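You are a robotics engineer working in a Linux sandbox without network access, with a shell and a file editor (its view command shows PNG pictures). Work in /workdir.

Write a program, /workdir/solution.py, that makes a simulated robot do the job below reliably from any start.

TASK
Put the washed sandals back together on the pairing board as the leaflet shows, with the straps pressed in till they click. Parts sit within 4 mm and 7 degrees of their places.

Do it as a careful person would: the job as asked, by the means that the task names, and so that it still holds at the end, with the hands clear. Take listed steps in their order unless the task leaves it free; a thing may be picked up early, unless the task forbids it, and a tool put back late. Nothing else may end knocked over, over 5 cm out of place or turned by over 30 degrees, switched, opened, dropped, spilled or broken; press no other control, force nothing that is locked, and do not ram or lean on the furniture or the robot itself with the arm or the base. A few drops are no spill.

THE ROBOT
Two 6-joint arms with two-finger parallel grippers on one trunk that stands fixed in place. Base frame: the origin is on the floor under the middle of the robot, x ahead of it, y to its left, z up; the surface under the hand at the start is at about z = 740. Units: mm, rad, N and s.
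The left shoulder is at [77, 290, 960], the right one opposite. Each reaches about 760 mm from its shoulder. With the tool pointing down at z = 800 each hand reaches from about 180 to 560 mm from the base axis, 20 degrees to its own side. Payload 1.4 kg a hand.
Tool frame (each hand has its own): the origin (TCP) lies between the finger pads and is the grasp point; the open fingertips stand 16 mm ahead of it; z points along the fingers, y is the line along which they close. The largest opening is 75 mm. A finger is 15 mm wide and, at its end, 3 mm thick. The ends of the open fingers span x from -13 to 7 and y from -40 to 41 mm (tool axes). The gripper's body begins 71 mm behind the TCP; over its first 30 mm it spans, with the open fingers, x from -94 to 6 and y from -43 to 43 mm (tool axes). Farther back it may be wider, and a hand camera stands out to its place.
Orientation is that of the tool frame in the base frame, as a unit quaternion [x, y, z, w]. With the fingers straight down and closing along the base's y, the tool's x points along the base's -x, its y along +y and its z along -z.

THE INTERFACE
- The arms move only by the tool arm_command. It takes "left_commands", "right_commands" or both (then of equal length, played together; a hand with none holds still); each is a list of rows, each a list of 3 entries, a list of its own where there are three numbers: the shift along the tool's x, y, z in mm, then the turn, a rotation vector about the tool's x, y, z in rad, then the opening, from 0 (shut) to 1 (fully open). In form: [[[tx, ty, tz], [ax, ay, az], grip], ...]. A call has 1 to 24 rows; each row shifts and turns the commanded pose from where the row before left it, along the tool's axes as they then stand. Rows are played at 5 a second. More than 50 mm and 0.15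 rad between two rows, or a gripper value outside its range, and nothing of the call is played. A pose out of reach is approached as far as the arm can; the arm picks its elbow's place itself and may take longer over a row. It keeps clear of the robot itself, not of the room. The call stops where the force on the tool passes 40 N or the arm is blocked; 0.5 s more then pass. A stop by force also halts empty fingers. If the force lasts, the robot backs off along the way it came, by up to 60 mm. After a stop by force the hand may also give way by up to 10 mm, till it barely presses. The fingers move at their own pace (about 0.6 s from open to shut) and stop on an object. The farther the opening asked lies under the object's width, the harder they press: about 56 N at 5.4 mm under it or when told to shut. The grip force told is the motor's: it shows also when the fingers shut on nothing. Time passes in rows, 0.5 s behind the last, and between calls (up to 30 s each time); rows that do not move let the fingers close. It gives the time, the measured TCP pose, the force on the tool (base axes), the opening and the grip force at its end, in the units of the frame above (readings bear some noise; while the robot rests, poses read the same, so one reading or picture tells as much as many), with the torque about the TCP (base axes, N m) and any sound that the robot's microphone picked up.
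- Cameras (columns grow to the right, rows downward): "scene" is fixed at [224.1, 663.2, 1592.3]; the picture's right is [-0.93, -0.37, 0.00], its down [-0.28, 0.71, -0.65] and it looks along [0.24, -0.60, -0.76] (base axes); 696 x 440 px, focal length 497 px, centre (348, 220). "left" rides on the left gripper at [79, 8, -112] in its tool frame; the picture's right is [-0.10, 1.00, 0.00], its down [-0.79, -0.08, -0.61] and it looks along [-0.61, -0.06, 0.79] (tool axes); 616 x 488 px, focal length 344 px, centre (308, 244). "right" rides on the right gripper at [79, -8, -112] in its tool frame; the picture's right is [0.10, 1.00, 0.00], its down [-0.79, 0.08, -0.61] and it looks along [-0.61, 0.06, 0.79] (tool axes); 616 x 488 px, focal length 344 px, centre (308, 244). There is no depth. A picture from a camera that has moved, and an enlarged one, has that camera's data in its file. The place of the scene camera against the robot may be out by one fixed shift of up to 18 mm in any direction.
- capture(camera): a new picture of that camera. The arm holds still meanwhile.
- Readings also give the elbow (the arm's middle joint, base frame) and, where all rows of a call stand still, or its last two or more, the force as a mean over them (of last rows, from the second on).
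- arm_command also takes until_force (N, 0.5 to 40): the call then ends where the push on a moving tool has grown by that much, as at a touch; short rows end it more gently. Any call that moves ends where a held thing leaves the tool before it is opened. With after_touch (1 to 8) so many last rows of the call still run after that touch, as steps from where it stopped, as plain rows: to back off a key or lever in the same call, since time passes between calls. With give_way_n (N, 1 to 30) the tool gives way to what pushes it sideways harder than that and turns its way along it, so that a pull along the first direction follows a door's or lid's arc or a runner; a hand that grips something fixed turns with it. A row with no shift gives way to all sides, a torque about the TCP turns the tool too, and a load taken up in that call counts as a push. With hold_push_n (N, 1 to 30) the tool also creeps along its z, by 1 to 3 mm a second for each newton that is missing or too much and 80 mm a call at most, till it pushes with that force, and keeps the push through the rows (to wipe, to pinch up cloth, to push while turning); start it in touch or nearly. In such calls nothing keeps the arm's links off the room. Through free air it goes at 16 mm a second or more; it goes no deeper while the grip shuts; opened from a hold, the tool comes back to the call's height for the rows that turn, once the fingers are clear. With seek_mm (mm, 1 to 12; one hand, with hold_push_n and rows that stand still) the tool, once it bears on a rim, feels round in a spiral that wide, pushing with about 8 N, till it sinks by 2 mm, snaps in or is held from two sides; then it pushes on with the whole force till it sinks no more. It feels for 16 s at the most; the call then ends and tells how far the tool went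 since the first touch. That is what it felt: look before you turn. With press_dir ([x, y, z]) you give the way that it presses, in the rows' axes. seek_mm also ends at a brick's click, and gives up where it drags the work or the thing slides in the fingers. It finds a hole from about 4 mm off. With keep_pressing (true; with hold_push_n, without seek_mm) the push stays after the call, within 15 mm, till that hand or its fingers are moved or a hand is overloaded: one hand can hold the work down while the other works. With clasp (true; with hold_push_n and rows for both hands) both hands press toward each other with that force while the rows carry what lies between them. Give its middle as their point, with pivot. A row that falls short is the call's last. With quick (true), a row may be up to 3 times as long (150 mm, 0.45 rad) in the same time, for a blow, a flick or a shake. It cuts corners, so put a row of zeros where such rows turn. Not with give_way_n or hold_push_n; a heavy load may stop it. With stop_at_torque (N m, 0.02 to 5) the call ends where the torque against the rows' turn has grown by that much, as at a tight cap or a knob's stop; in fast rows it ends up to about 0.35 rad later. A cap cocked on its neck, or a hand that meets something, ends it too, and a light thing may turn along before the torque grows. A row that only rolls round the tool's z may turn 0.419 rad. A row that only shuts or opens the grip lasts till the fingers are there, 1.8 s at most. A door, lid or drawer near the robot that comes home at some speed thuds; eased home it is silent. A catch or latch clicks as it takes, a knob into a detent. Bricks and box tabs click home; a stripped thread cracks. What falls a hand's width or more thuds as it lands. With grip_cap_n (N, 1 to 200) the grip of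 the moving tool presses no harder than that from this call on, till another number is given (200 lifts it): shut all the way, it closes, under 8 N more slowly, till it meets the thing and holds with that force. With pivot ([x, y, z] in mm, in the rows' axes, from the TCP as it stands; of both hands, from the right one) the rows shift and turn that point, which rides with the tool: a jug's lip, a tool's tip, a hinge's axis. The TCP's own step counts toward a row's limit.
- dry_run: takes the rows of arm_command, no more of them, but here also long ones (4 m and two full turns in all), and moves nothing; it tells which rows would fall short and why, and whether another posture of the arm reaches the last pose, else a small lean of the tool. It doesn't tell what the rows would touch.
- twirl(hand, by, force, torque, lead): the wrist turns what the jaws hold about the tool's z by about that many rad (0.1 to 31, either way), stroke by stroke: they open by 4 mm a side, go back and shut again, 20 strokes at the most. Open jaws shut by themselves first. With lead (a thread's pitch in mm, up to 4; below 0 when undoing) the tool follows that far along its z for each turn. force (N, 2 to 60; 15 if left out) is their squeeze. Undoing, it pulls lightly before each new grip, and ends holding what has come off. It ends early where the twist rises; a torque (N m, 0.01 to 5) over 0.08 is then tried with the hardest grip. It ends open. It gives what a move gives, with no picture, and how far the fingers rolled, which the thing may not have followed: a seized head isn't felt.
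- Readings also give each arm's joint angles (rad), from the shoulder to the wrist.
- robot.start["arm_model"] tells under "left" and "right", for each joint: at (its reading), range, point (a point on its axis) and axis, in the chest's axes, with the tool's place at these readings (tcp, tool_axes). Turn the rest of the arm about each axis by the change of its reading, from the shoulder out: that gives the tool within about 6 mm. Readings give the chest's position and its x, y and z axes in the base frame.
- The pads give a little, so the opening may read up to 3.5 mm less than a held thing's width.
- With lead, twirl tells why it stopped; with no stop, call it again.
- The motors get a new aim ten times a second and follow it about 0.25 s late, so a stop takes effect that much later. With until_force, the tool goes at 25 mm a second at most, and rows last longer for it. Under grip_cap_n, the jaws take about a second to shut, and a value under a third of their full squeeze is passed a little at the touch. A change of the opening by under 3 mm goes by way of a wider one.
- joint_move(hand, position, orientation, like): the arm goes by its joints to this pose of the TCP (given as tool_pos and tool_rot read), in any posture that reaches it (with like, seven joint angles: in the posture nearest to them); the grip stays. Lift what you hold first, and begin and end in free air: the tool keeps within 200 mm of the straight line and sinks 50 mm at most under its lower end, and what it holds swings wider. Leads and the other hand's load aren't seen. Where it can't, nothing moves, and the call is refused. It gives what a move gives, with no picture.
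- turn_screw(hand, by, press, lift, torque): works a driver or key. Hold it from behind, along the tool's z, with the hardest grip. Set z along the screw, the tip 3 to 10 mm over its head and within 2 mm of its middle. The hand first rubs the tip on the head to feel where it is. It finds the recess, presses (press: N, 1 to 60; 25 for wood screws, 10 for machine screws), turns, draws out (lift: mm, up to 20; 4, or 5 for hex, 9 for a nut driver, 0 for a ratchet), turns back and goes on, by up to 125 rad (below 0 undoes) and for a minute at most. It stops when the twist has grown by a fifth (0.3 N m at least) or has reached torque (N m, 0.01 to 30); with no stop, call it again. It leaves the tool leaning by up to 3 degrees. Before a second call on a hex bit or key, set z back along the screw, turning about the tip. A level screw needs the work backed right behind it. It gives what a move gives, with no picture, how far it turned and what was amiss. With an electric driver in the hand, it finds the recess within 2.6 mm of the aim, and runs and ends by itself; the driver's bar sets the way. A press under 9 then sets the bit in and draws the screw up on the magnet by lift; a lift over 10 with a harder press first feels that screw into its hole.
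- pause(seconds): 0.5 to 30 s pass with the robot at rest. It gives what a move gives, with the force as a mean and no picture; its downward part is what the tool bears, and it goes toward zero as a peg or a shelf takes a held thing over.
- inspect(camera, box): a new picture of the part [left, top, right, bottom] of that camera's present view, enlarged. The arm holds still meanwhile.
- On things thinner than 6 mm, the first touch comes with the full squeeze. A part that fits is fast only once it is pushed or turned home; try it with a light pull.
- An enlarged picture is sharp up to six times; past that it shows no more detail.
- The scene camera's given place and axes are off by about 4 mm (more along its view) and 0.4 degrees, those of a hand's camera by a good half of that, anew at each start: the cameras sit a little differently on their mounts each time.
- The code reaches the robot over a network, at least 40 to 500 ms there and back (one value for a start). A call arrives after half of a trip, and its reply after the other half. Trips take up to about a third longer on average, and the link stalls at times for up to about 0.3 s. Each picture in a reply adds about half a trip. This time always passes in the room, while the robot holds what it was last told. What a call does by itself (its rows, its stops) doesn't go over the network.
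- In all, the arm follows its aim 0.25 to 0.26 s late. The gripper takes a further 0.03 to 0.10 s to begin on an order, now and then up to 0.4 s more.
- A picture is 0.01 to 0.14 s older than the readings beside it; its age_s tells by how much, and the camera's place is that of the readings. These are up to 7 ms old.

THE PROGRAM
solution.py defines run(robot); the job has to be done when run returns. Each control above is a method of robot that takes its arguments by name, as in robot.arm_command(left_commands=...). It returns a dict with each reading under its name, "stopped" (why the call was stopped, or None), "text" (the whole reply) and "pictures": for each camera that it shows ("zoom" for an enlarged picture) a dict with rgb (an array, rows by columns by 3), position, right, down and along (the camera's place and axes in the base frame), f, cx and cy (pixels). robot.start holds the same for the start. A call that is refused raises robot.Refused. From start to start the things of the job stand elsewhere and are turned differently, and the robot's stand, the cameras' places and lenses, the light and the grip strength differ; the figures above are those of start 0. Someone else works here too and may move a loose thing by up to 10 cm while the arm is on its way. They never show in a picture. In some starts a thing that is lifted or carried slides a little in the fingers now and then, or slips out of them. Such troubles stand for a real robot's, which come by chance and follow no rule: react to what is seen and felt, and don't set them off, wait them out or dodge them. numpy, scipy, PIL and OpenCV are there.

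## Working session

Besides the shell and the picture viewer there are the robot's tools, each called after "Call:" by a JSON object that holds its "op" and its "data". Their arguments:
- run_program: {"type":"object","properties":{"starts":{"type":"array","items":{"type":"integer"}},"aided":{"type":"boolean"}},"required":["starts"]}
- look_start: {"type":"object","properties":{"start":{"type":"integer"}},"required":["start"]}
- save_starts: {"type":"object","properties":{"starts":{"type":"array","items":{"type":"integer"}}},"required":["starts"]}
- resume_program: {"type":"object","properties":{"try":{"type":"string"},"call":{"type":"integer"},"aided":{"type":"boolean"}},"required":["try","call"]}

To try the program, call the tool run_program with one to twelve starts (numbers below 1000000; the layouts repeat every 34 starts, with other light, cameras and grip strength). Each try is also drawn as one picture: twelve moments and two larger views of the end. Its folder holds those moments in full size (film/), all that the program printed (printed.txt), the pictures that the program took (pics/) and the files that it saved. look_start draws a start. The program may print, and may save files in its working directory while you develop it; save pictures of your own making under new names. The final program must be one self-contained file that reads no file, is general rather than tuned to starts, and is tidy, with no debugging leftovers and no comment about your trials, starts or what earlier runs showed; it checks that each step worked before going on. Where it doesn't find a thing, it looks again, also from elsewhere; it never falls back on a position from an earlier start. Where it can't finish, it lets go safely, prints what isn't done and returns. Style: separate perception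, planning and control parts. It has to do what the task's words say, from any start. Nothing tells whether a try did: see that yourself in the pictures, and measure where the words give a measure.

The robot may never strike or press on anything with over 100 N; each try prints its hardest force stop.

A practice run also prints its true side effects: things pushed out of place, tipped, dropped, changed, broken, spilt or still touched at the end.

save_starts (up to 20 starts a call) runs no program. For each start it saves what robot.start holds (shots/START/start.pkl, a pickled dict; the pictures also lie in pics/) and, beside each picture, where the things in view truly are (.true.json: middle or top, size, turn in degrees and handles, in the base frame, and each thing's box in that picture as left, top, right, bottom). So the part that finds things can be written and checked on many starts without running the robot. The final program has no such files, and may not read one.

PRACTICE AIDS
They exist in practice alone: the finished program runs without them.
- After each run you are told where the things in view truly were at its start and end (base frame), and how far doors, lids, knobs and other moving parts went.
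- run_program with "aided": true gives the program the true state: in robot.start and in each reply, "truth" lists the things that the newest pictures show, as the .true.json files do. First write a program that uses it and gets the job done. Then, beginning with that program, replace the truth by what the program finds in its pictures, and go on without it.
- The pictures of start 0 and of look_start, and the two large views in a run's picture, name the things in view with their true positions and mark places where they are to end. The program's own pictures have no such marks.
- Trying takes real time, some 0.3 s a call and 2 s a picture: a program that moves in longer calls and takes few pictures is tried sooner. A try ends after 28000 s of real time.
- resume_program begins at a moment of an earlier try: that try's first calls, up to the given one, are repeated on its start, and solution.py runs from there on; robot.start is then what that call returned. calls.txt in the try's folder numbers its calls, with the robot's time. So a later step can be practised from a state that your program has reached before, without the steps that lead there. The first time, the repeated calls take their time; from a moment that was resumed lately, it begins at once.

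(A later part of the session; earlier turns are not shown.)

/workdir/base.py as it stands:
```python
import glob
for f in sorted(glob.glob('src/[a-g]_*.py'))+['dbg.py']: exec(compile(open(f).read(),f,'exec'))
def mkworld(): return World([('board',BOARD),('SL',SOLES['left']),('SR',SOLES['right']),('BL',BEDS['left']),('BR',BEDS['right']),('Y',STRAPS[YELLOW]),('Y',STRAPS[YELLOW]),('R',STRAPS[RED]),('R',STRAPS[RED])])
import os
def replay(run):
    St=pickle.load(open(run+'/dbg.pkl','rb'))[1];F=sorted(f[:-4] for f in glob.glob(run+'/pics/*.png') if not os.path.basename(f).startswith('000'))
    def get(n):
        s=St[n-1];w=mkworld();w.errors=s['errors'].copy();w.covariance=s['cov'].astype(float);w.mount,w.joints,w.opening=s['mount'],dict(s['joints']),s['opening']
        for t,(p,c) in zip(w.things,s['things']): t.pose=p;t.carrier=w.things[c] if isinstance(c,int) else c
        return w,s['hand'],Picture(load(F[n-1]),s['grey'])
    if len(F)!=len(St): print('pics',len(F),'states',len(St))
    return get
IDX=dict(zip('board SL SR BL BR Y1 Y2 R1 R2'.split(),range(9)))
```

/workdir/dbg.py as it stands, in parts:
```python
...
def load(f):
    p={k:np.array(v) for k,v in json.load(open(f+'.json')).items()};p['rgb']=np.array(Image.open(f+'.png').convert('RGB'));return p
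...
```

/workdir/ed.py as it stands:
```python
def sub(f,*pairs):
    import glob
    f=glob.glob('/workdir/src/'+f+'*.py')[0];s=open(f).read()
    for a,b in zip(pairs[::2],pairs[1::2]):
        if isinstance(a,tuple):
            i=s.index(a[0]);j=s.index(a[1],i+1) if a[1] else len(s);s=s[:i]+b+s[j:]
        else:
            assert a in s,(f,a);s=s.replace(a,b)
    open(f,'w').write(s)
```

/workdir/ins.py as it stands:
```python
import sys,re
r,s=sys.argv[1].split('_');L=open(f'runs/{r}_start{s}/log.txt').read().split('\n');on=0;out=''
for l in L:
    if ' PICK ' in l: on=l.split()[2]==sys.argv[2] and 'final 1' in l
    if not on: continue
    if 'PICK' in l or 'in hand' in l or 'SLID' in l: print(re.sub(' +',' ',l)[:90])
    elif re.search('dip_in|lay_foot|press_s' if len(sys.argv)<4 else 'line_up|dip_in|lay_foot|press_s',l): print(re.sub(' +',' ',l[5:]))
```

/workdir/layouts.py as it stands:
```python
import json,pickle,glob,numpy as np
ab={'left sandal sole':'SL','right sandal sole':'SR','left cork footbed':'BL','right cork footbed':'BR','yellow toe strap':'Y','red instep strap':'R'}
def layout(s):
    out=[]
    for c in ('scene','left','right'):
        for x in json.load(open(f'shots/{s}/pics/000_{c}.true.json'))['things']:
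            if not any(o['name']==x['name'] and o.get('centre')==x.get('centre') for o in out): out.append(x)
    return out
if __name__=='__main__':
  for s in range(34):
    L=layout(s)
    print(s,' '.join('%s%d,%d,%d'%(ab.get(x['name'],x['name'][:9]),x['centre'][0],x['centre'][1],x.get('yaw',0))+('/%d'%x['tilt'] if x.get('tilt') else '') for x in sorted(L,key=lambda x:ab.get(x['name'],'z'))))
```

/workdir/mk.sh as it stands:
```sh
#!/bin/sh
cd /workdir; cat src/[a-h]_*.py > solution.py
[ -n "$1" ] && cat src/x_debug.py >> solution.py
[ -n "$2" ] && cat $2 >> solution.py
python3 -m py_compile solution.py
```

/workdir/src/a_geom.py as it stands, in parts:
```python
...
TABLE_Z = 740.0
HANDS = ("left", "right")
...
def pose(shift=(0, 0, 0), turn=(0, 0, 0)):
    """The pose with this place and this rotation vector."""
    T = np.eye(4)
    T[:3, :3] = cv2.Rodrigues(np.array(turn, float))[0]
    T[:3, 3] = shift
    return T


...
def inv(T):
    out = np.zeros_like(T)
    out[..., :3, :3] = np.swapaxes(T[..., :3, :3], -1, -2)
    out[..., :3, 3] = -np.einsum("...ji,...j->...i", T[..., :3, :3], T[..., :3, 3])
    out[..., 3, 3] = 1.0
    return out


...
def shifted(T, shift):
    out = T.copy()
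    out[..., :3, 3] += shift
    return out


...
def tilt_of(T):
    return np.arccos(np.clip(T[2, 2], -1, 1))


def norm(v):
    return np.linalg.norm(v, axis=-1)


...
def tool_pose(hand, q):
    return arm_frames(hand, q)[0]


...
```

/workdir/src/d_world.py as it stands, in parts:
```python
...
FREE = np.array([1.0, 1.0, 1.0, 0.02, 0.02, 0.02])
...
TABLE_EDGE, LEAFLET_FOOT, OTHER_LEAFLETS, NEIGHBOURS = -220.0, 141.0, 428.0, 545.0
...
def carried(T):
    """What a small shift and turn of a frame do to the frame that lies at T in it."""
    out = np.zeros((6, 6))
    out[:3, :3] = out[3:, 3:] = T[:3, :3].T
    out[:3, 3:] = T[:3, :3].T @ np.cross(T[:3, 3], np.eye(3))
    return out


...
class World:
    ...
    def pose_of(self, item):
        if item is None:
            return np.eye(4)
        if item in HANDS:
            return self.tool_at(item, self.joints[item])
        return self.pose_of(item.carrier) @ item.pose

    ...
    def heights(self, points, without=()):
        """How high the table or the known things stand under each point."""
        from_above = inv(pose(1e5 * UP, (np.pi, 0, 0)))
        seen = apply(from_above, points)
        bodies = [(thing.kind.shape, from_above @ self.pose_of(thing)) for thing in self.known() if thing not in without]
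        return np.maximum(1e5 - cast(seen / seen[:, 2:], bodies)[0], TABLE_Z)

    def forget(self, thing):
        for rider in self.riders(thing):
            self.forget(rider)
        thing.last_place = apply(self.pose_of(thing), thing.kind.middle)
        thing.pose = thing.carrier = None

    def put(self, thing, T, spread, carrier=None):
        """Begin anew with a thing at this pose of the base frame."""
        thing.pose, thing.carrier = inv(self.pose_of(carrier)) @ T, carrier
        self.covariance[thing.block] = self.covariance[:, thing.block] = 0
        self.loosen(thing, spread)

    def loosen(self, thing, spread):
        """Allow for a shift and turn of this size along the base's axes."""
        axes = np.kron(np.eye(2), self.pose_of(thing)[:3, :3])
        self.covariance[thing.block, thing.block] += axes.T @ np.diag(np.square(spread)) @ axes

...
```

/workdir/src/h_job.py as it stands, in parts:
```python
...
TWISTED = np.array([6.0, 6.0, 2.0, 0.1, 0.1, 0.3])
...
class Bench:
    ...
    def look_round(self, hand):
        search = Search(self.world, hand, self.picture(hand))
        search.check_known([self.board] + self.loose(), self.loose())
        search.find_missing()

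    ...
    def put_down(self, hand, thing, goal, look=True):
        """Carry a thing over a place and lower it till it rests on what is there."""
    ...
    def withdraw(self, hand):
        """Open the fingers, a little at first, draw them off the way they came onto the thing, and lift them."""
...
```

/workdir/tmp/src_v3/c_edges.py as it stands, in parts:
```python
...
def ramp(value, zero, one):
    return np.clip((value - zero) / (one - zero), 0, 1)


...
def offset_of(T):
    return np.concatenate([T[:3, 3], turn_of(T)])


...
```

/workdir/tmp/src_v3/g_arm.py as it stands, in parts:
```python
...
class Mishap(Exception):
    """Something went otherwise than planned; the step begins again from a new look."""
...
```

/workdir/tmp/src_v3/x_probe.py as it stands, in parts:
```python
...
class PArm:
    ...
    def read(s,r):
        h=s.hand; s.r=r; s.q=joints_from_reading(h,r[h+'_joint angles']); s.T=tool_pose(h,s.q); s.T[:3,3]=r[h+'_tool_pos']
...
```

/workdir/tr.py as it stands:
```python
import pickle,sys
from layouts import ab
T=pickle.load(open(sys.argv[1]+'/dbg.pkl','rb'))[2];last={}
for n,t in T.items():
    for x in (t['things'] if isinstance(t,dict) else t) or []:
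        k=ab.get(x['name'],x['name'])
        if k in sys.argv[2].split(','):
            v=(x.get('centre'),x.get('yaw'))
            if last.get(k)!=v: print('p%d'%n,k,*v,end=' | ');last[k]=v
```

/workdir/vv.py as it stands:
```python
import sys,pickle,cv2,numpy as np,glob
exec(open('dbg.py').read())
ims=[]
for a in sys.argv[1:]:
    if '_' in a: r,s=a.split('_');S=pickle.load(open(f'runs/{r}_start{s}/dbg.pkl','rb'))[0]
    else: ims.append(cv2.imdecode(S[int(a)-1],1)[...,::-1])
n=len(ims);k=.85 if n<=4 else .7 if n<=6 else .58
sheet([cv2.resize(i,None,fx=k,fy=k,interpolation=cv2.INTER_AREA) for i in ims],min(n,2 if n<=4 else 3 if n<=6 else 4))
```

```bash
cd /workdir && sed -i "s/dip_in|lay_foot|press_s/dip_in|pressed_in/g" ins.py; python3 ins.py 023_70 BR | head -16; echo; python3 ins.py 023_101 BR | head -11; echo; python3 ins.py 023_90 SR | head -11; echo; grep -v "^ *[0-9]* *p[0-9]* . \(board\|[BYR][LR12]\|SL\) " runs/023_start85/log.txt | sed -n '/PICK SR/,/PUT_IN SR/p' | head -24 | cut -c1-110
```

```text
 200 PICK BR left cost 0.1 final 1 at -19 lean 10 cant 0 tw 0 from 338,554,79 to 468,40,-0
 223 in hand [-0.3 -0.2 2. 0.9 -0.1 -0.2] width 46.6 reaches 1
 p43 dip_in [ 0.3 1.1 5. 1.4 -1.9 0.2] feet 1.8..8.4
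 p44 pressed_in [ 0.3 1. 5. 1.7 -1.9 0.1] feet 1.8..8.6
 p45 pressed_in [ 0.3 0.9 5. 0.2 -0.6 0.2] feet 4.1..6.0
 p48 dip_in [-0.4 0.3 5.3 0.3 -1.5 -0.1] feet 3.0..7.7
 p49 pressed_in [-0.4 0.3 5.2 0.5 -1.5 -0.1] feet 2.9..7.7
 p50 pressed_in [-0.3 0.4 4.8 0.1 -0.2 0.2] feet 4.4..5.3
 p53 dip_in [-0.6 0.6 5.2 0.2 -1.2 -0. ] feet 3.2..7.2
 p56 dip_in [ 0. -0.5 5.2 0.1 -1.2 0. ] feet 3.3..7.2
 p59 dip_in [ 1.3 1. 5.3 0.4 -1.6 0.2] feet 2.7..8.0
 p60 pressed_in [ 1.3 1. 5.3 0.6 -1.7 0.2] feet 2.5..8.1
 p61 pressed_in [ 1.2 0.9 4.9 0.4 -0.5 -0.1] feet 4.0..5.7
 p64 dip_in [ 1.5 -1.2 5.4 0. -2. -0.1] feet 2.3..8.5
 p65 pressed_in [ 1.5 -1. 4.9 0.1 -2.2 -0. ] feet 1.4..8.3
 p66 pressed_in [ 0.8 -1.1 4.3 0. -0.4 -0.1] feet 3.7..4.9

 257 PICK BR left cost 0.1 final 1 at -20 lean 15 cant 0 tw 0 from 382,457,30 to 458,-14,-
 281 in hand [ 0.2 -0.3 0.8 1. 0.4 -0.5] width 46.4 reaches 2
 p62 dip_in [-0.7 0.7 5.4 1.1 -0.9 -0.1] feet 3.8..7.3
 p65 dip_in [ 0.3 0.6 5.4 0.3 -1.3 0.1] feet 3.3..7.6
 p67 dip_in [ 1.2 1.4 5.5 -0.4 -1.7 0.2] feet 2.8..8.2
 p68 pressed_in [ 1.1 1.5 5.5 -0. -1.7 0.2] feet 2.8..8.2
 p69 pressed_in [ 1.6 -0.2 4.6 -0.4 -0.6 -0. ] feet 3.7..5.5
 p72 dip_in [ 0.1 0.4 4.8 0.6 -1.5 0.1] feet 2.4..7.3
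 p73 pressed_in [ 0.1 0.4 4.8 0.7 -1.6 0.1] feet 2.3..7.4
 p74 pressed_in [-0.1 -1.3 3.6 0.1 -0.2 -0.3] feet 3.3..3.9
 377 PICK BR left cost 1.9 final 1 at -37 lean 11 cant -4 tw 0 from 457,-14,-1 to 458,-12,

 161 PICK SR right cost 0.2 final 1 at -50 lean 15 cant 0 tw 0 from 396,-444,75 to 557,-15
 176 in hand [-1.1 -0.1 1.1 0. 0.2 -0.1] width 53.9 reaches 1
 p37 dip_in [ 3.3 0.9 6.2 0.5 -0.6 0. ] feet 5.1..7.5
 p39 dip_in [-2.2 0.4 1.1 0.3 0.2 0.2] feet 0.7..1.5
 p41 dip_in [ 2.3 -0. 5. 0.2 -0.4 0.1] feet 4.4..5.7
 p43 dip_in [ 3.6 1.4 6.5 0. -0.7 0.1] feet 5.4..7.7
 p45 dip_in [ 4.3 0.9 6.8 0.3 -0.9 0.1] feet 5.3..8.5
 p49 dip_in [ 4.7 -0.2 6.8 0.3 -0.8 -0.1] feet 5.4..8.3
 p53 dip_in [ 4.6 -0.2 7. 0.3 -0.9 -0.1] feet 5.5..8.5
 266 PICK SR right cost 0.2 final 1 at -50 lean 15 cant 0 tw 0 from 552,-292,-0 to 558,-15
 281 in hand [ 1.2 0.7 -0.4 0.4 0.2 1. ] width 53.9 reaches 2

 133 PICK SR right cost 5.1 final 0 at -46 lean 15 cant 0 tw 0 from 530,-280,-165 to 419,-286,105
 149       p24 r SR 0.16/72 [-9.1 14.1 13.6  0.7  2.4 -0.9] UNSEEN
 149     forget SR reach_round
 149 MISHAP p24 it is not between the fingers
 158    p25 found SR [ 595.6 -285.2  747.8] yaw -165 tilt 0 share 0.97
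 158 PICK SR right cost 5.7 final 0 at -44 lean 30 cant 0 tw 0 from 596,-285,-165 to 419,-287,105
 167       p27 r SR 0.98/498 [ 3.6  3.8 -4.4  0.2  0.3 -0.2] 
 171       p28 r SR 1.00/574 [ 0.4  0.7 -0.3  0.1  0.1 -0. ] 
 174       p29 r SR 1.00/525 [ 0.4  0.8 -0.7  0.1 -0.  -0.2] 
 178       p30 r SR 0.99/553 [ 0.1 -0.1 -0.2  0.   0.   0.2] 
 181       p31 r SR 0.98/513 [-0.2 -2.4 -0.5  0.  -0.1  0. ] 
 184       p32 r SR 0.98/558 [-0.1 -0.  -0.2  0.   0.   0.1] 
 184 MISHAP p32 the fingers do not get round it
 195     sits SL [ 0.3 -0.6  1.3  0.1 -0.  -0.1]
 195 CHECK views 2 empty ['right sole', 'left footbed']
 195 PICK SR right cost 5.7 final 0 at -44 lean 30 cant -0 tw 0 from 592,-287,-165 to 439,-310,90
 205       p36 r SR 0.98/505 [ 2.3  4.  -2.3  0.1 -0.3 -0.4] 
 208       p37 r SR 0.98/547 [ 0.2  0.3 -0.5  0.  -0.   0. ] 
 211       p38 r SR 0.99/534 [ 0.2 -0.2 -0.3 -0.2  0.  -0.2] 
 216       p39 load SR 0.96/492 [ 0.3  0.6  0.1  0.2 -0.  -0.5] 
 216   in hand [-1.5 -0.4 -0.   0.4  0.3 -0.5] width 53.7 reaches 3
 223       p40 load SR 0.99/498 [-0.3  0.5 -1.8  0.3  1.9  0.5] 
 226     forget SR put_down
 232     forget SR identify
```

```bash
cd /workdir && python3 tr.py runs/023_start70 SR,BR | grep -E "^p?(45|50|56|61|66) " ; python3 tr.py runs/023_start101 SR,BR | grep -E "^p?(62|69|74|75|76) "; grep -E "sits|SITS" runs/023_start101/log.txt | head -8 | cut -c1-80; python3 vv.py 023_70 50 61 023_101 74 76; grep -n "BED_HEIGHT\|BED_INSET\|RIM\|SOLE_FLOOR" src/b_shapes.py | head -5
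```

```text
 157     sits SL [-1.6 -1.1  0.8 -0.2  0.1  0.1]
 203     sits SR [-1.   0.3  1.1  0.1  0.1  0.1]
 257     sits BL [ 0.4  0.5  0.9 -0.   0.4 -0.5]
 349   SITS NOT BR [-1.4 -1.3  2.8 -3.1  0.  -0.4]
 352     sits SL [-1.9 -1.6  1.3 -0.1 -0.   0.5]
 352     sits BL [ 0.5  0.4  0.6 -0.4  0.4 -0.4]
 352     sits SR [-1.1  2.   1.4 -0.2 -0.1 -0.4]
 352   SITS NOT BR [-1.  -1.   3.3 -3.3  0.6 -0.6]
13:SOLE_HEIGHT, SOLE_FLOOR, RIM = 15.6, 9.9, 4.0
15:BED_HEIGHT, BED_FLANK, BED_INSET, BED_TOP_INSET = 13.95, 12.8, 5.08, 5.6
115:    shape, inner = Shape(), inset(FOOT, RIM)
116:    shape.stack([level(FOOT, 0), level(FOOT, SOLE_HEIGHT), level(inner, SOLE_HEIGHT), level(inner, SOLE_FLOOR)], BLUE, BLUE)
134:    shape, flank = Shape(), inset(FOOT, BED_INSET)
```

View /workdir/tmp/a.png

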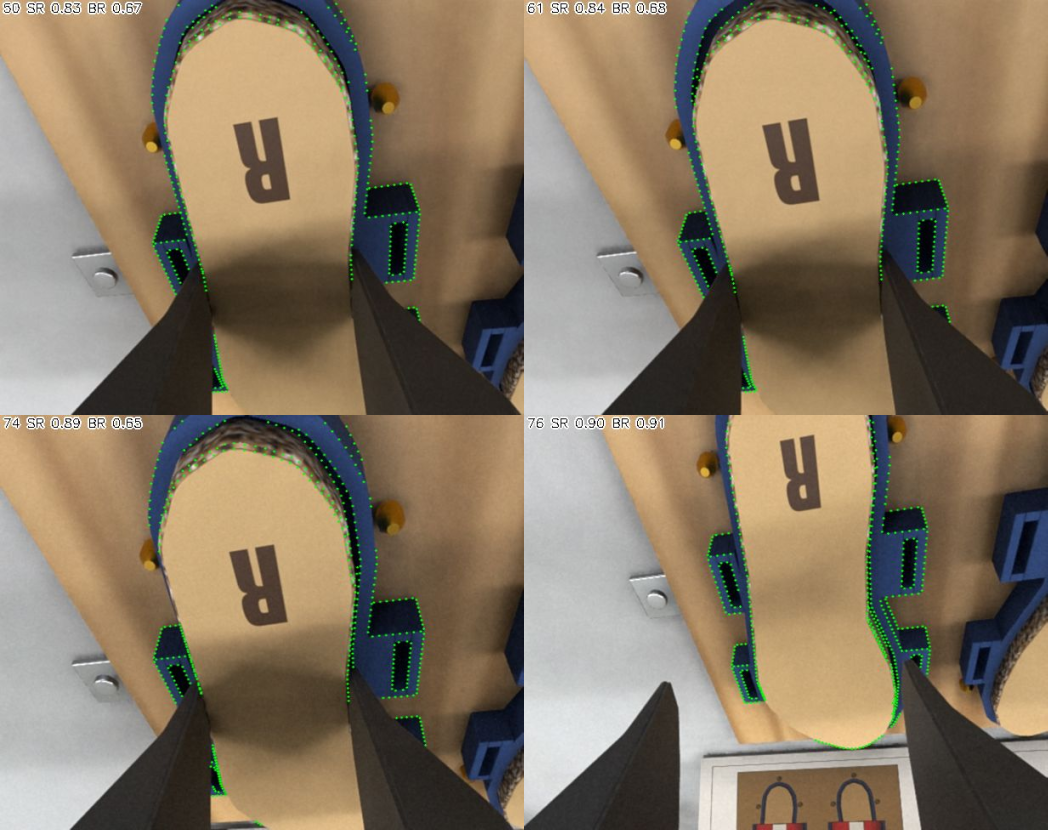

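```bash
cd /workdir && cat tr.py; python3 tr.py runs/023_start70 SR,BR | sed -n '1,2p'; python3 - <<'EOF'
import pickle,numpy as np
for r,ns in (('023_start70',(41,42,43,45,48,50,53,56,59,61,64,66)),('023_start101',(61,62,65,67,69,72,74,75,76))):
    T=pickle.load(open(f'/workdir/runs/{r}/dbg.pkl','rb'))[2]
    for n in ns:
        d={t['name']:t for t in T[n] or []}
        a,b=d.get('right sandal sole'),d.get('right cork footbed')
        print(r[-3:],n,a and (a['centre'],a['yaw']),b and (b['centre'],b['yaw'],b['tilt'],b['foot_top_z']))
EOF
```

```text
import pickle,sys
from layouts import ab
T=pickle.load(open(sys.argv[1]+'/dbg.pkl','rb'))[2];last={}
for n,t in T.items():
    for x in (t['things'] if isinstance(t,dict) else t) or []:
        k=ab.get(x['name'],x['name'])
        if k in sys.argv[2].split(','):
            v=(x.get('centre'),x.get('yaw'))
            if last.get(k)!=v: print('p%d'%n,k,*v,end=' | ');last[k]=v
p1 SR [418.0, -105.0, 748.0] -13.0 | p1 BR [325.0, 554.0, 747.0] 80.0 | p18 SR [415.0, -107.0, 787.0] -12.0 | p19 SR [454.0, 42.0, 792.0] 0.0 | p20 SR [457.0, 46.0, 774.0] 1.0 | p21 SR [460.0, 44.0, 768.0] 0.0 | p22 SR [458.0, 42.0, 760.0] 0.0 | p39 BR [324.0, 555.0, 789.0] 80.0 | p40 BR [460.0, 48.0, 803.0] 0.0 | p41 BR [460.0, 42.0, 780.0] 0.0 | p42 BR [462.0, 41.0, 783.0] 0.0 | p43 BR [459.0, 43.0, 773.0] 0.0 | p46 BR [462.0, 42.0, 779.0] 0.0 | p47 BR [460.0, 41.0, 778.0] 0.0 | p48 BR [458.0, 42.0, 773.0] 0.0 | p51 BR [461.0, 44.0, 778.0] 0.0 | p52 BR [460.0, 41.0, 779.0] 0.0 | p53 BR [458.0, 42.0, 773.0] 0.0 | p54 BR [462.0, 39.0, 780.0] 0.0 | p55 BR [460.0, 40.0, 779.0] 0.0 | p56 BR [459.0, 41.0, 773.0] 0.0 | p57 BR [461.0, 42.0, 778.0] 0.0 | p59 BR [460.0, 43.0, 773.0] 0.0 | p62 BR [460.0, 42.0, 778.0] 0.0 | p63 BR [461.0, 40.0, 778.0] 0.0 |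 p64 BR [460.0, 41.0, 773.0] 0.0 | p66 BR [460.0, 41.0, 772.0] 0.0 | p67 BR [462.0, 44.0, 781.0] 0.0 | p68 BR [460.0, 43.0, 778.0] 0.0 | p69 BR [459.0, 44.0, 773.0] 0.0 | p71 BR [459.0, 43.0, 773.0] 0.0 | p72 BR [461.0, 42.0, 779.0] 0.0 | p73 BR [461.0, 39.0, 779.0] 0.0 | p74 BR [459.0, 41.0, 773.0] 0.0 | p76 BR [459.0, 41.0, 772.0] 0.0 | p77 BR [364.0, -89.0, 747.0] 0.0 | p81 BR [361.0, -88.0, 788.0] 0.0 | p82 BR [458.0, 43.0, 806.0] 0.0 | p83 BR [461.0, 44.0, 782.0] 0.0 | p84 BR [461.0, 42.0, 779.0] 0.0 | p85 BR [459.0, 43.0, 772.0] 0.0 | p87 BR [462.0, 41.0, 773.0] 0.0 | p88 BR [462.0, 42.0, 780.0] 0.0 | p89 BR [463.0, 41.0, 780.0] 0.0 | p90 BR [459.0, 42.0, 778.0] 0.0 | p91 BR [458.0, 42.0, 772.0] 0.0 | p93 BR [460.0, 41.0, 772.0] 0.0 | p94 BR [461.0, 44.0, 779.0] 0.0 | p95 BR [461.0, 42.0, 781.0] 0.0 | p96 BR [459.0, 43.0, 772.0] 0.0 | p99 SR [458.0, 40.0, 760.0] 1.0 | p99 BR [459.0, 41.0, 769.0] 1.0 | p118 SR [458.0, 41.0, 760.0] 1.0 | p136 BR [459.0, 42.0, 769.0] 1.0 | t70 41 ([458.0, 42.0, 760.0], 0.0) ([460.0, 42.0, 780.0], 0.0, 3, [768.0, 791.0])
t70 42 ([458.0, 42.0, 760.0], 0.0) ([462.0, 41.0, 783.0], 0.0, 3, [770.0, 796.0])
t70 43 ([458.0, 42.0, 760.0], 0.0) ([459.0, 43.0, 773.0], 0.0, 2, [762.0, 784.0])
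t70 45 ([458.0, 42.0, 760.0], 0.0) ([459.0, 43.0, 773.0], 0.0, 2, [764.0, 782.0])
t70 48 ([458.0, 42.0, 760.0], 0.0) ([458.0, 42.0, 773.0], 0.0, 2, [763.0, 783.0])
t70 50 ([458.0, 42.0, 760.0], 0.0) ([458.0, 42.0, 773.0], 0.0, 2, [765.0, 781.0])
t70 53 ([458.0, 42.0, 760.0], 0.0) ([458.0, 42.0, 773.0], 0.0, 2, [763.0, 783.0])
t70 56 ([458.0, 42.0, 760.0], 0.0) ([459.0, 41.0, 773.0], 0.0, 2, [763.0, 783.0])
t70 59 ([458.0, 42.0, 760.0], 0.0) ([460.0, 43.0, 773.0], 0.0, 2, [763.0, 784.0])
t70 61 ([458.0, 42.0, 760.0], 0.0) ([460.0, 43.0, 773.0], 0.0, 2, [764.0, 782.0])
t70 64 ([458.0, 42.0, 760.0], 0.0) ([460.0, 41.0, 773.0], 0.0, 3, [762.0, 784.0])
t70 66 ([458.0, 42.0, 760.0], 0.0) ([460.0, 41.0, 772.0], 0.0, 2, [763.0, 781.0])
101 61 ([458.0, -8.0, 760.0], 0.0) ([458.0, -8.0, 775.0], 0.0, 4, [765.0, 784.0])
101 62 ([458.0, -8.0, 760.0], 0.0) ([458.0, -8.0, 772.0], 0.0, 4, [763.0, 782.0])
101 65 ([458.0, -8.0, 760.0], 0.0) ([459.0, -7.0, 773.0], 0.0, 4, [762.0, 784.0])
101 67 ([458.0, -8.0, 760.0], 0.0) ([459.0, -6.0, 773.0], 0.0, 5, [761.0, 785.0])
101 69 ([458.0, -8.0, 760.0], 0.0) ([460.0, -8.0, 773.0], 0.0, 4, [763.0, 783.0])
101 72 ([458.0, -8.0, 760.0], 0.0) ([459.0, -8.0, 773.0], 0.0, 3, [762.0, 784.0])
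101 74 ([458.0, -8.0, 760.0], 0.0) ([458.0, -9.0, 772.0], 0.0, 3, [762.0, 781.0])
101 75 ([458.0, -6.0, 760.0], 0.0) ([458.0, -7.0, 771.0], -1.0, 4, [761.0, 780.0])
101 76 ([458.0, -6.0, 760.0], 0.0) ([458.0, -7.0, 771.0], -1.0, 4, [761.0, 780.0])
```

```bash
cd /workdir && cat > tmp/roll.py <<'EOF'
exec(open('base.py').read())
np.set_printoptions(precision=1,suppress=True,linewidth=200)
from layouts import ab
for r in sorted(glob.glob('runs/023_*')):
    _,S,T=pickle.load(open(r+'/dbg.pkl','rb'))
    for k in ('BL','BR'):
        out=[]
        for n in range(1,len(S)):
            p,c=S[n]['things'][IDX[k]]
            if c in HANDS and S[n-1]['things'][IDX[k]][1]==c:
                e=S[n]['errors'][slice(0,12) if c=='left' else slice(12,24)].reshape(2,6).sum(0)
                W=tool_pose(c,S[n-1]['joints'][c]+e)@p
                t=[x for x in T[n] or [] if ab.get(x['name'])==k]
                out.append((n,np.degrees(np.arcsin(p[1,2])),np.degrees(tilt_of(W)),t[0]['tilt'] if t else -1))
        o=np.array(out)
        print(r[-8:],k,'in-hand roll',o[:,1][[0,1,2,len(o)//2,-1]],'| tilt est/true',' '.join('%.0f/%d'%(a,b) for a,b in o[-7:,2:]))
EOF
python3 tmp/roll.py; grep "load BR" runs/023_start101/log.txt | head -18 | cut -c12-80; sed -n '/^def footbed_shape/,/^def /p' src/b_shapes.py
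```

```text
start100 BL in-hand roll [ 0.5  0.5  0.  -0.1 -0. ] | tilt est/true 1/0 0/0 2/2 2/2 1/2 1/2
start100 BR in-hand roll [-0.3 -0.   0.2  0.2 -0.1] | tilt est/true 0/0 1/1 2/2 2/2 1/1 1/1
start101 BL in-hand roll [1.3 1.  0.5 0.3 0.2] | tilt est/true 1/1 2/2 1/2 1/2 2/3 1/2 1/2
start101 BR in-hand roll [-1.  -2.7 -3.5 -4.1  1.6] | tilt est/true 2/3 5/1 1/0 1/1 2/3 2/3 2/3
_start70 BL in-hand roll [-0.2 -0.3 -0.3 -0.3 -0.1] | tilt est/true 0/0 1/1 2/2 2/2 1/1 1/1
_start70 BR in-hand roll [-0.9 -1.  -1.3 -2.1  1.8] | tilt est/true 2/2 2/2 0/1 2/2 2/3 1/2 1/2
_start72 BL in-hand roll [0.4 0.4 0.2 0.2 0.1] | tilt est/true 1/1 1/1 2/3 1/1
_start72 BR in-hand roll [-0.6 -0.8 -0.5 -0.3 -0.4] | tilt est/true 2/1 2/1 0/0 2/2 2/2 2/2 1/1
_start76 BL in-hand roll [ 1.  -0.1  0.8  0.7  0.3] | tilt est/true 1/0 1/0 2/1 2/2 2/2 1/1
_start76 BR in-hand roll [-0.4 -0.1  0.   0.  -0.2] | tilt est/true 0/1 1/1 1/1 2/2 2/2 1/1 1/1
_start83 BL in-hand roll [-0.1 -0.5  0.2 -0.3 -0.2] | tilt est/true 1/0 1/0 1/1 2/2 2/2 2/2 1/2
_start83 BR in-hand roll [-0.7 -1.3 -0.5 -0.5 -0.4] | tilt est/true 1/0 2/0 1/2 1/2 1/1 1/1
_start85 BL in-hand roll [ 0.7  0.6  0.2  0.  -0.4] | tilt est/true 1/0 0/0 2/3 2/3 2/3 1/2 1/2
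_start85 BR in-hand roll [-1.4 -0.6 -0.3 -0.3 -1.5] | tilt est/true 2/0 1/1 1/0 2/2 2/3 1/1
_start90 BL in-hand roll [ 0.9 -0.6  1.   0.4  0.2] | tilt est/true 2/1 1/0 2/1 2/2 2/2 1/1
_start90 BR in-hand roll [-1.  -1.1 -0.8 -0.4  0.2] | tilt est/true 2/1 2/1 1/1 1/2 2/3 2/3 1/1
p57 load BR 0.97/131 [-0.1  0.9  0.4  0.9  0.4 -0.2] 
p58 load BR 0.66/82 [ 0.2  1.2  2.3  1.6 -2.1  1. ] 
p59 load BR 0.59/112 [-0.1 -0.3  0.1  0.9  0.3 -0.4] 
p60 load BR 0.58/111 [ 0.  -0.1  0.   0.1 -0.  -0.1] 
p61 load BR 0.65/119 [-0.   0.  -0.1  0.2  0.  -0. ] 
p62 load BR 0.69/120 [-0.4  0.1 -0.3  0.6  0.6 -0.1] 
p63 load BR 0.50/97 [ 0.1 -0.2 -0.5 -0.4  0.4 -0. ] 
p64 load BR 0.53/100 [-0.  -0.1 -0.1 -0.3  0.2 -0.1] 
p65 load BR 0.70/121 [-0.2  0.1  0.1  0.4  0.1 -0.1] 
p66 load BR 0.60/113 [ 0.2 -0.1 -0.2 -0.6 -0.   0.1] 
p67 load BR 0.69/118 [-0.1  0.1  0.1  0.2 -0.1 -0. ] 
p68 load BR 0.69/120 [-0.1  0.   0.   0.2  0.1 -0. ] 
p69 load BR 0.67/131 [ 0.2 -0.2 -0.4 -0.7 -0.  -0.1] 
p70 load BR 0.68/123 [-0.1 -0.   0.2 -0.2  0.  -0. ] 
p71 load BR 0.60/111 [ 0.   0.  -0.1 -0.1 -0.   0. ] 
p72 load BR 0.68/122 [-0.2  0.1  0.1  0.5 -0.1  0. ] 
p73 load BR 0.71/124 [ 0.   0.1  0.1  0.1 -0.   0. ] 
p74 load BR 0.65/103 [ 0.1 -0.2 -0.1 -0.3  0.1 -0.1] 
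def footbed_shape(mirrored):
    shape, flank = Shape(), inset(FOOT, BED_INSET)
    shape.stack([level(flank, 0), level(flank, BED_FLANK), level(inset(FOOT, BED_TOP_INSET), BED_HEIGHT)], BARK, CORK)
    return shape.finish(mirrored)


def strap_arch(colour):
```

```bash
cd /workdir && python3 ins.py 023_90 SR all | sed -n '3,22p' | cut -c1-70; grep -h "in hand" runs/023*/log.txt | awk '{print $NF}' | sort | uniq -c
```

```text
 p34 line_up [-0.8 2.9 9.7 0.1 -0.5 0.2] feet 8.8..10.5
 p35 line_up [ 9. 1.5 20.8 0.6 -2.3 0. ] feet 17.0..24.8
 p36 line_up [ 5. 1.5 12.5 0.6 -1.1 -0.1] feet 10.6..14.6
 p37 dip_in [ 3.3 0.9 6.2 0.5 -0.6 0. ] feet 5.1..7.5
 p38 line_up [ 3.7 1.4 13.4 0.5 -1.3 -0.1] feet 11.2..15.7
 p39 dip_in [-2.2 0.4 1.1 0.3 0.2 0.2] feet 0.7..1.5
 p40 line_up [ 3.8 0. 10.2 0.2 -1. -0.1] feet 8.6..11.9
 p41 dip_in [ 2.3 -0. 5. 0.2 -0.4 0.1] feet 4.4..5.7
 p42 line_up [ 5.2 1.7 12. 0.2 -1.2 0. ] feet 9.9..14.1
 p43 dip_in [ 3.6 1.4 6.5 0. -0.7 0.1] feet 5.4..7.7
 p44 line_up [ 4.9 1.4 12.5 0.4 -1.1 0.1] feet 10.6..14.4
 p45 dip_in [ 4.3 0.9 6.8 0.3 -0.9 0.1] feet 5.3..8.5
 p46 line_up [ 3.9 2.7 12.9 0.5 -1.3 -0.1] feet 10.6..15.2
 p47 line_up [ 7.3 0.5 13.5 0.2 -1.4 0.2] feet 11.1..15.9
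 p48 line_up [ 6.2 0.2 13. 0.5 -1.4 -0.1] feet 10.7..15.4
 p49 dip_in [ 4.7 -0.2 6.8 0.3 -0.8 -0.1] feet 5.4..8.3
 p50 line_up [ 1.9 1.3 9. 0.4 -0.7 0.2] feet 7.8..10.3
 p51 line_up [ 7.5 3.2 16.4 0.5 -1.9 -0. ] feet 13.2..19.7
 p52 line_up [ 6.1 0.5 14.5 0.5 -1.2 -0.1] feet 12.4..16.7
 p53 dip_in [ 4.6 -0.2 7. 0.3 -0.9 -0.1] feet 5.5..8.5
     59 1
     28 2
      3 3
```

```bash
cd /workdir && cat > tmp/e4.py <<'EOF'
from ed import sub
sub('g_', '''                trouble = self.reply["stopped"]
''', '''                trouble = self.reply["stopped"] or self.told("out of reach")
''', '''        heard = " ".join(line for line in reply.get("text", "").splitlines() if line.startswith("heard"))
        self.clicks += ("snap" in heard) - ("pop" in heard)
''', '''        self.clicks += ("snap" in self.told("heard:")) - ("pop" in self.told("heard:"))

    def told(self, words):
        """The lines of the last reply that hold these words."""
        return " ".join(line for line in self.reply.get("text", "").splitlines() if words in line)
''')
sub('f_', '(body[..., 0].min(-1) < 110)', '(body[..., 0].min(-1) < TRUNK_FRONT)', 'np.maximum(100 - swept[..., 0].min(1), 0)', 'np.maximum(TRUNK_FRONT - swept[..., 0].min(1), 0)',
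'FREE_VIEW = np.array', 'TRUNK_FRONT = 170.0\nFREE_VIEW = np.array',
'[(-18, 8.5, 0.0), (-36, 8.5, 0.3), (-55, 8.5, 1.5), (38, 8.5, 2.5), (-18, 5.5, 4.0), (-42, 5.5, 4.0)]',
'[(-18, 7.3, 0.0), (-36, 7.3, 0.5), (-55, 7.3, 2.0), (38, 7.3, 3.0), (-18, 5.0, 1.5), (-42, 5.0, 4.0)]',
'''        return norm(places[:, :2, 3] - self.ground.board[:2] + (80, 0)) / 250
''', '''        """A cost for places far from the board or near the table's edge."""
        offsets = places[:, :2, 3] - self.ground.board[:2]
        return norm(offsets + (80, 0)) / 250 + 1.5 * ramp(offsets[:, 0] - TABLE_EDGE, 130, 40)
''')
sub('d_', '''        """Allow for a shift and turn of this size along the base's axes."""
        axes = np.kron(np.eye(2), self.pose_of(thing)[:3, :3])
        self.covariance[thing.block, thing.block] += axes.T @ np.diag(np.square(spread)) @ axes
''', '''        """Allow for a shift and turn of this size: along the base's axes or, in a hand, the tool's, about the pads."""
        T = self.pose_of(thing)
        moves = carried(shifted(thing.pose, -BETWEEN_PADS) if thing.carrier in HANDS else shifted(T, -T[:3, 3]))
        self.covariance[thing.block, thing.block] += moves @ np.diag(np.square(spread)) @ moves.T
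''', '''FREE = np.array([1.0, 1.0, 1.0, 0.02, 0.02, 0.02])
''', '''FREE = np.array([1.0, 1.0, 1.0, 0.02, 0.02, 0.02])
# A held part lies flat on the pads: it can slide along them and swing between them.
HELD = np.array([1.0, 0.2, 1.0, 0.004, 0.02, 0.005])
BETWEEN_PADS = np.array([0.0, 0.0, 6.0])
''')
sub('e_', '''BETWEEN_PADS = np.array([0.0, 0.0, 6.0])


''', '', 'world.loosen(thing, slide * FREE)', 'world.loosen(thing, slide * HELD)', '5 * FREE, self.hand', '6 * HELD, self.hand')
sub('h_', 'PUSHES = (4.0, 3.0, 3.0, 3.0, 3.0, 3.0, 3.0)', 'PUSHES = (4.0, 3.0, 3.0, 3.0, 3.0)',
'''        world.put(thing, thing.pose @ plan.twist, FREE + twist * TWISTED, hand)
        self.taken_at[hand] = world.pose_of(hand)
''', '''        self.taken_at[hand] = world.pose_of(hand)
        along_pads = offset_of(inv(self.taken_at[hand]) @ thing.pose @ grasp) * (1, 0, 1, 0, 1, 0)
        held = pose(*along_pads.reshape(2, 3)) @ inv(grasp) @ plan.twist
        world.put(thing, self.taken_at[hand] @ held, 1.5 * HELD + twist * TWISTED, hand)
''', 'TWISTED = np.array([6.0, 6.0, 2.0, 0.1, 0.1, 0.3])', 'TWISTED = np.array([6.0, 3.0, 3.0, 0.2, 0.1, 0.3])',
'''        world.forget(thing)
        self.withdraw(hand)
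        self.look_round(hand)
''', '''        if world.pose_of(thing)[2, 3] - goal[2, 3] > max(0.0, TABLE_Z - lowest) + 10:
            raise Mishap("it has not come down")
        world.forget(thing)
        self.withdraw(hand)
        self.look_round(hand)
''', '''            if heights.mean() < 4 and heights.max() < seat.fitting.depth - 1.5:
                if norm(off) < 1.5 + 0.6 * attempt:
                    return
                place = shifted(place, (*-0.5 * off, 0))
''', '''            down = heights.mean() < 4 and heights.max() < seat.fitting.depth - 1.5
            if down and norm(off) < 1.7 + 0.6 * attempt:
                return
            place = shifted(place, (*-0.4 * off.clip(-3, 3), 0))
''')
EOF
PYTHONPATH=. python3 tmp/e4.py && ./mk.sh dbg; sed -n '/^def offset_of/,/^def /p' src/a_geom.py; grep -h "heard" runs/02*/log.txt | grep -o "heard: [a-z, ]*" | sort | uniq -c
```

```text
     80 heard: snap
      1 heard: thud
      1 heard: thud, thud
```

```bash
cd /workdir && cat > tmp/e5.py <<'EOF'
from ed import sub
sub('h_', 'def put_down(self, hand, thing, goal, look=True):', 'def put_down(self, hand, thing, goal, checked=True):', '        if look:\n', '        if checked:\n',
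'if world.pose_of(thing)[2, 3] - goal[2, 3] > max', 'if checked and world.pose_of(thing)[2, 3] - goal[2, 3] > max', 'look=False', 'checked=False')
EOF
PYTHONPATH=. python3 tmp/e5.py && ./mk.sh dbg
```

```text
(no output)
```

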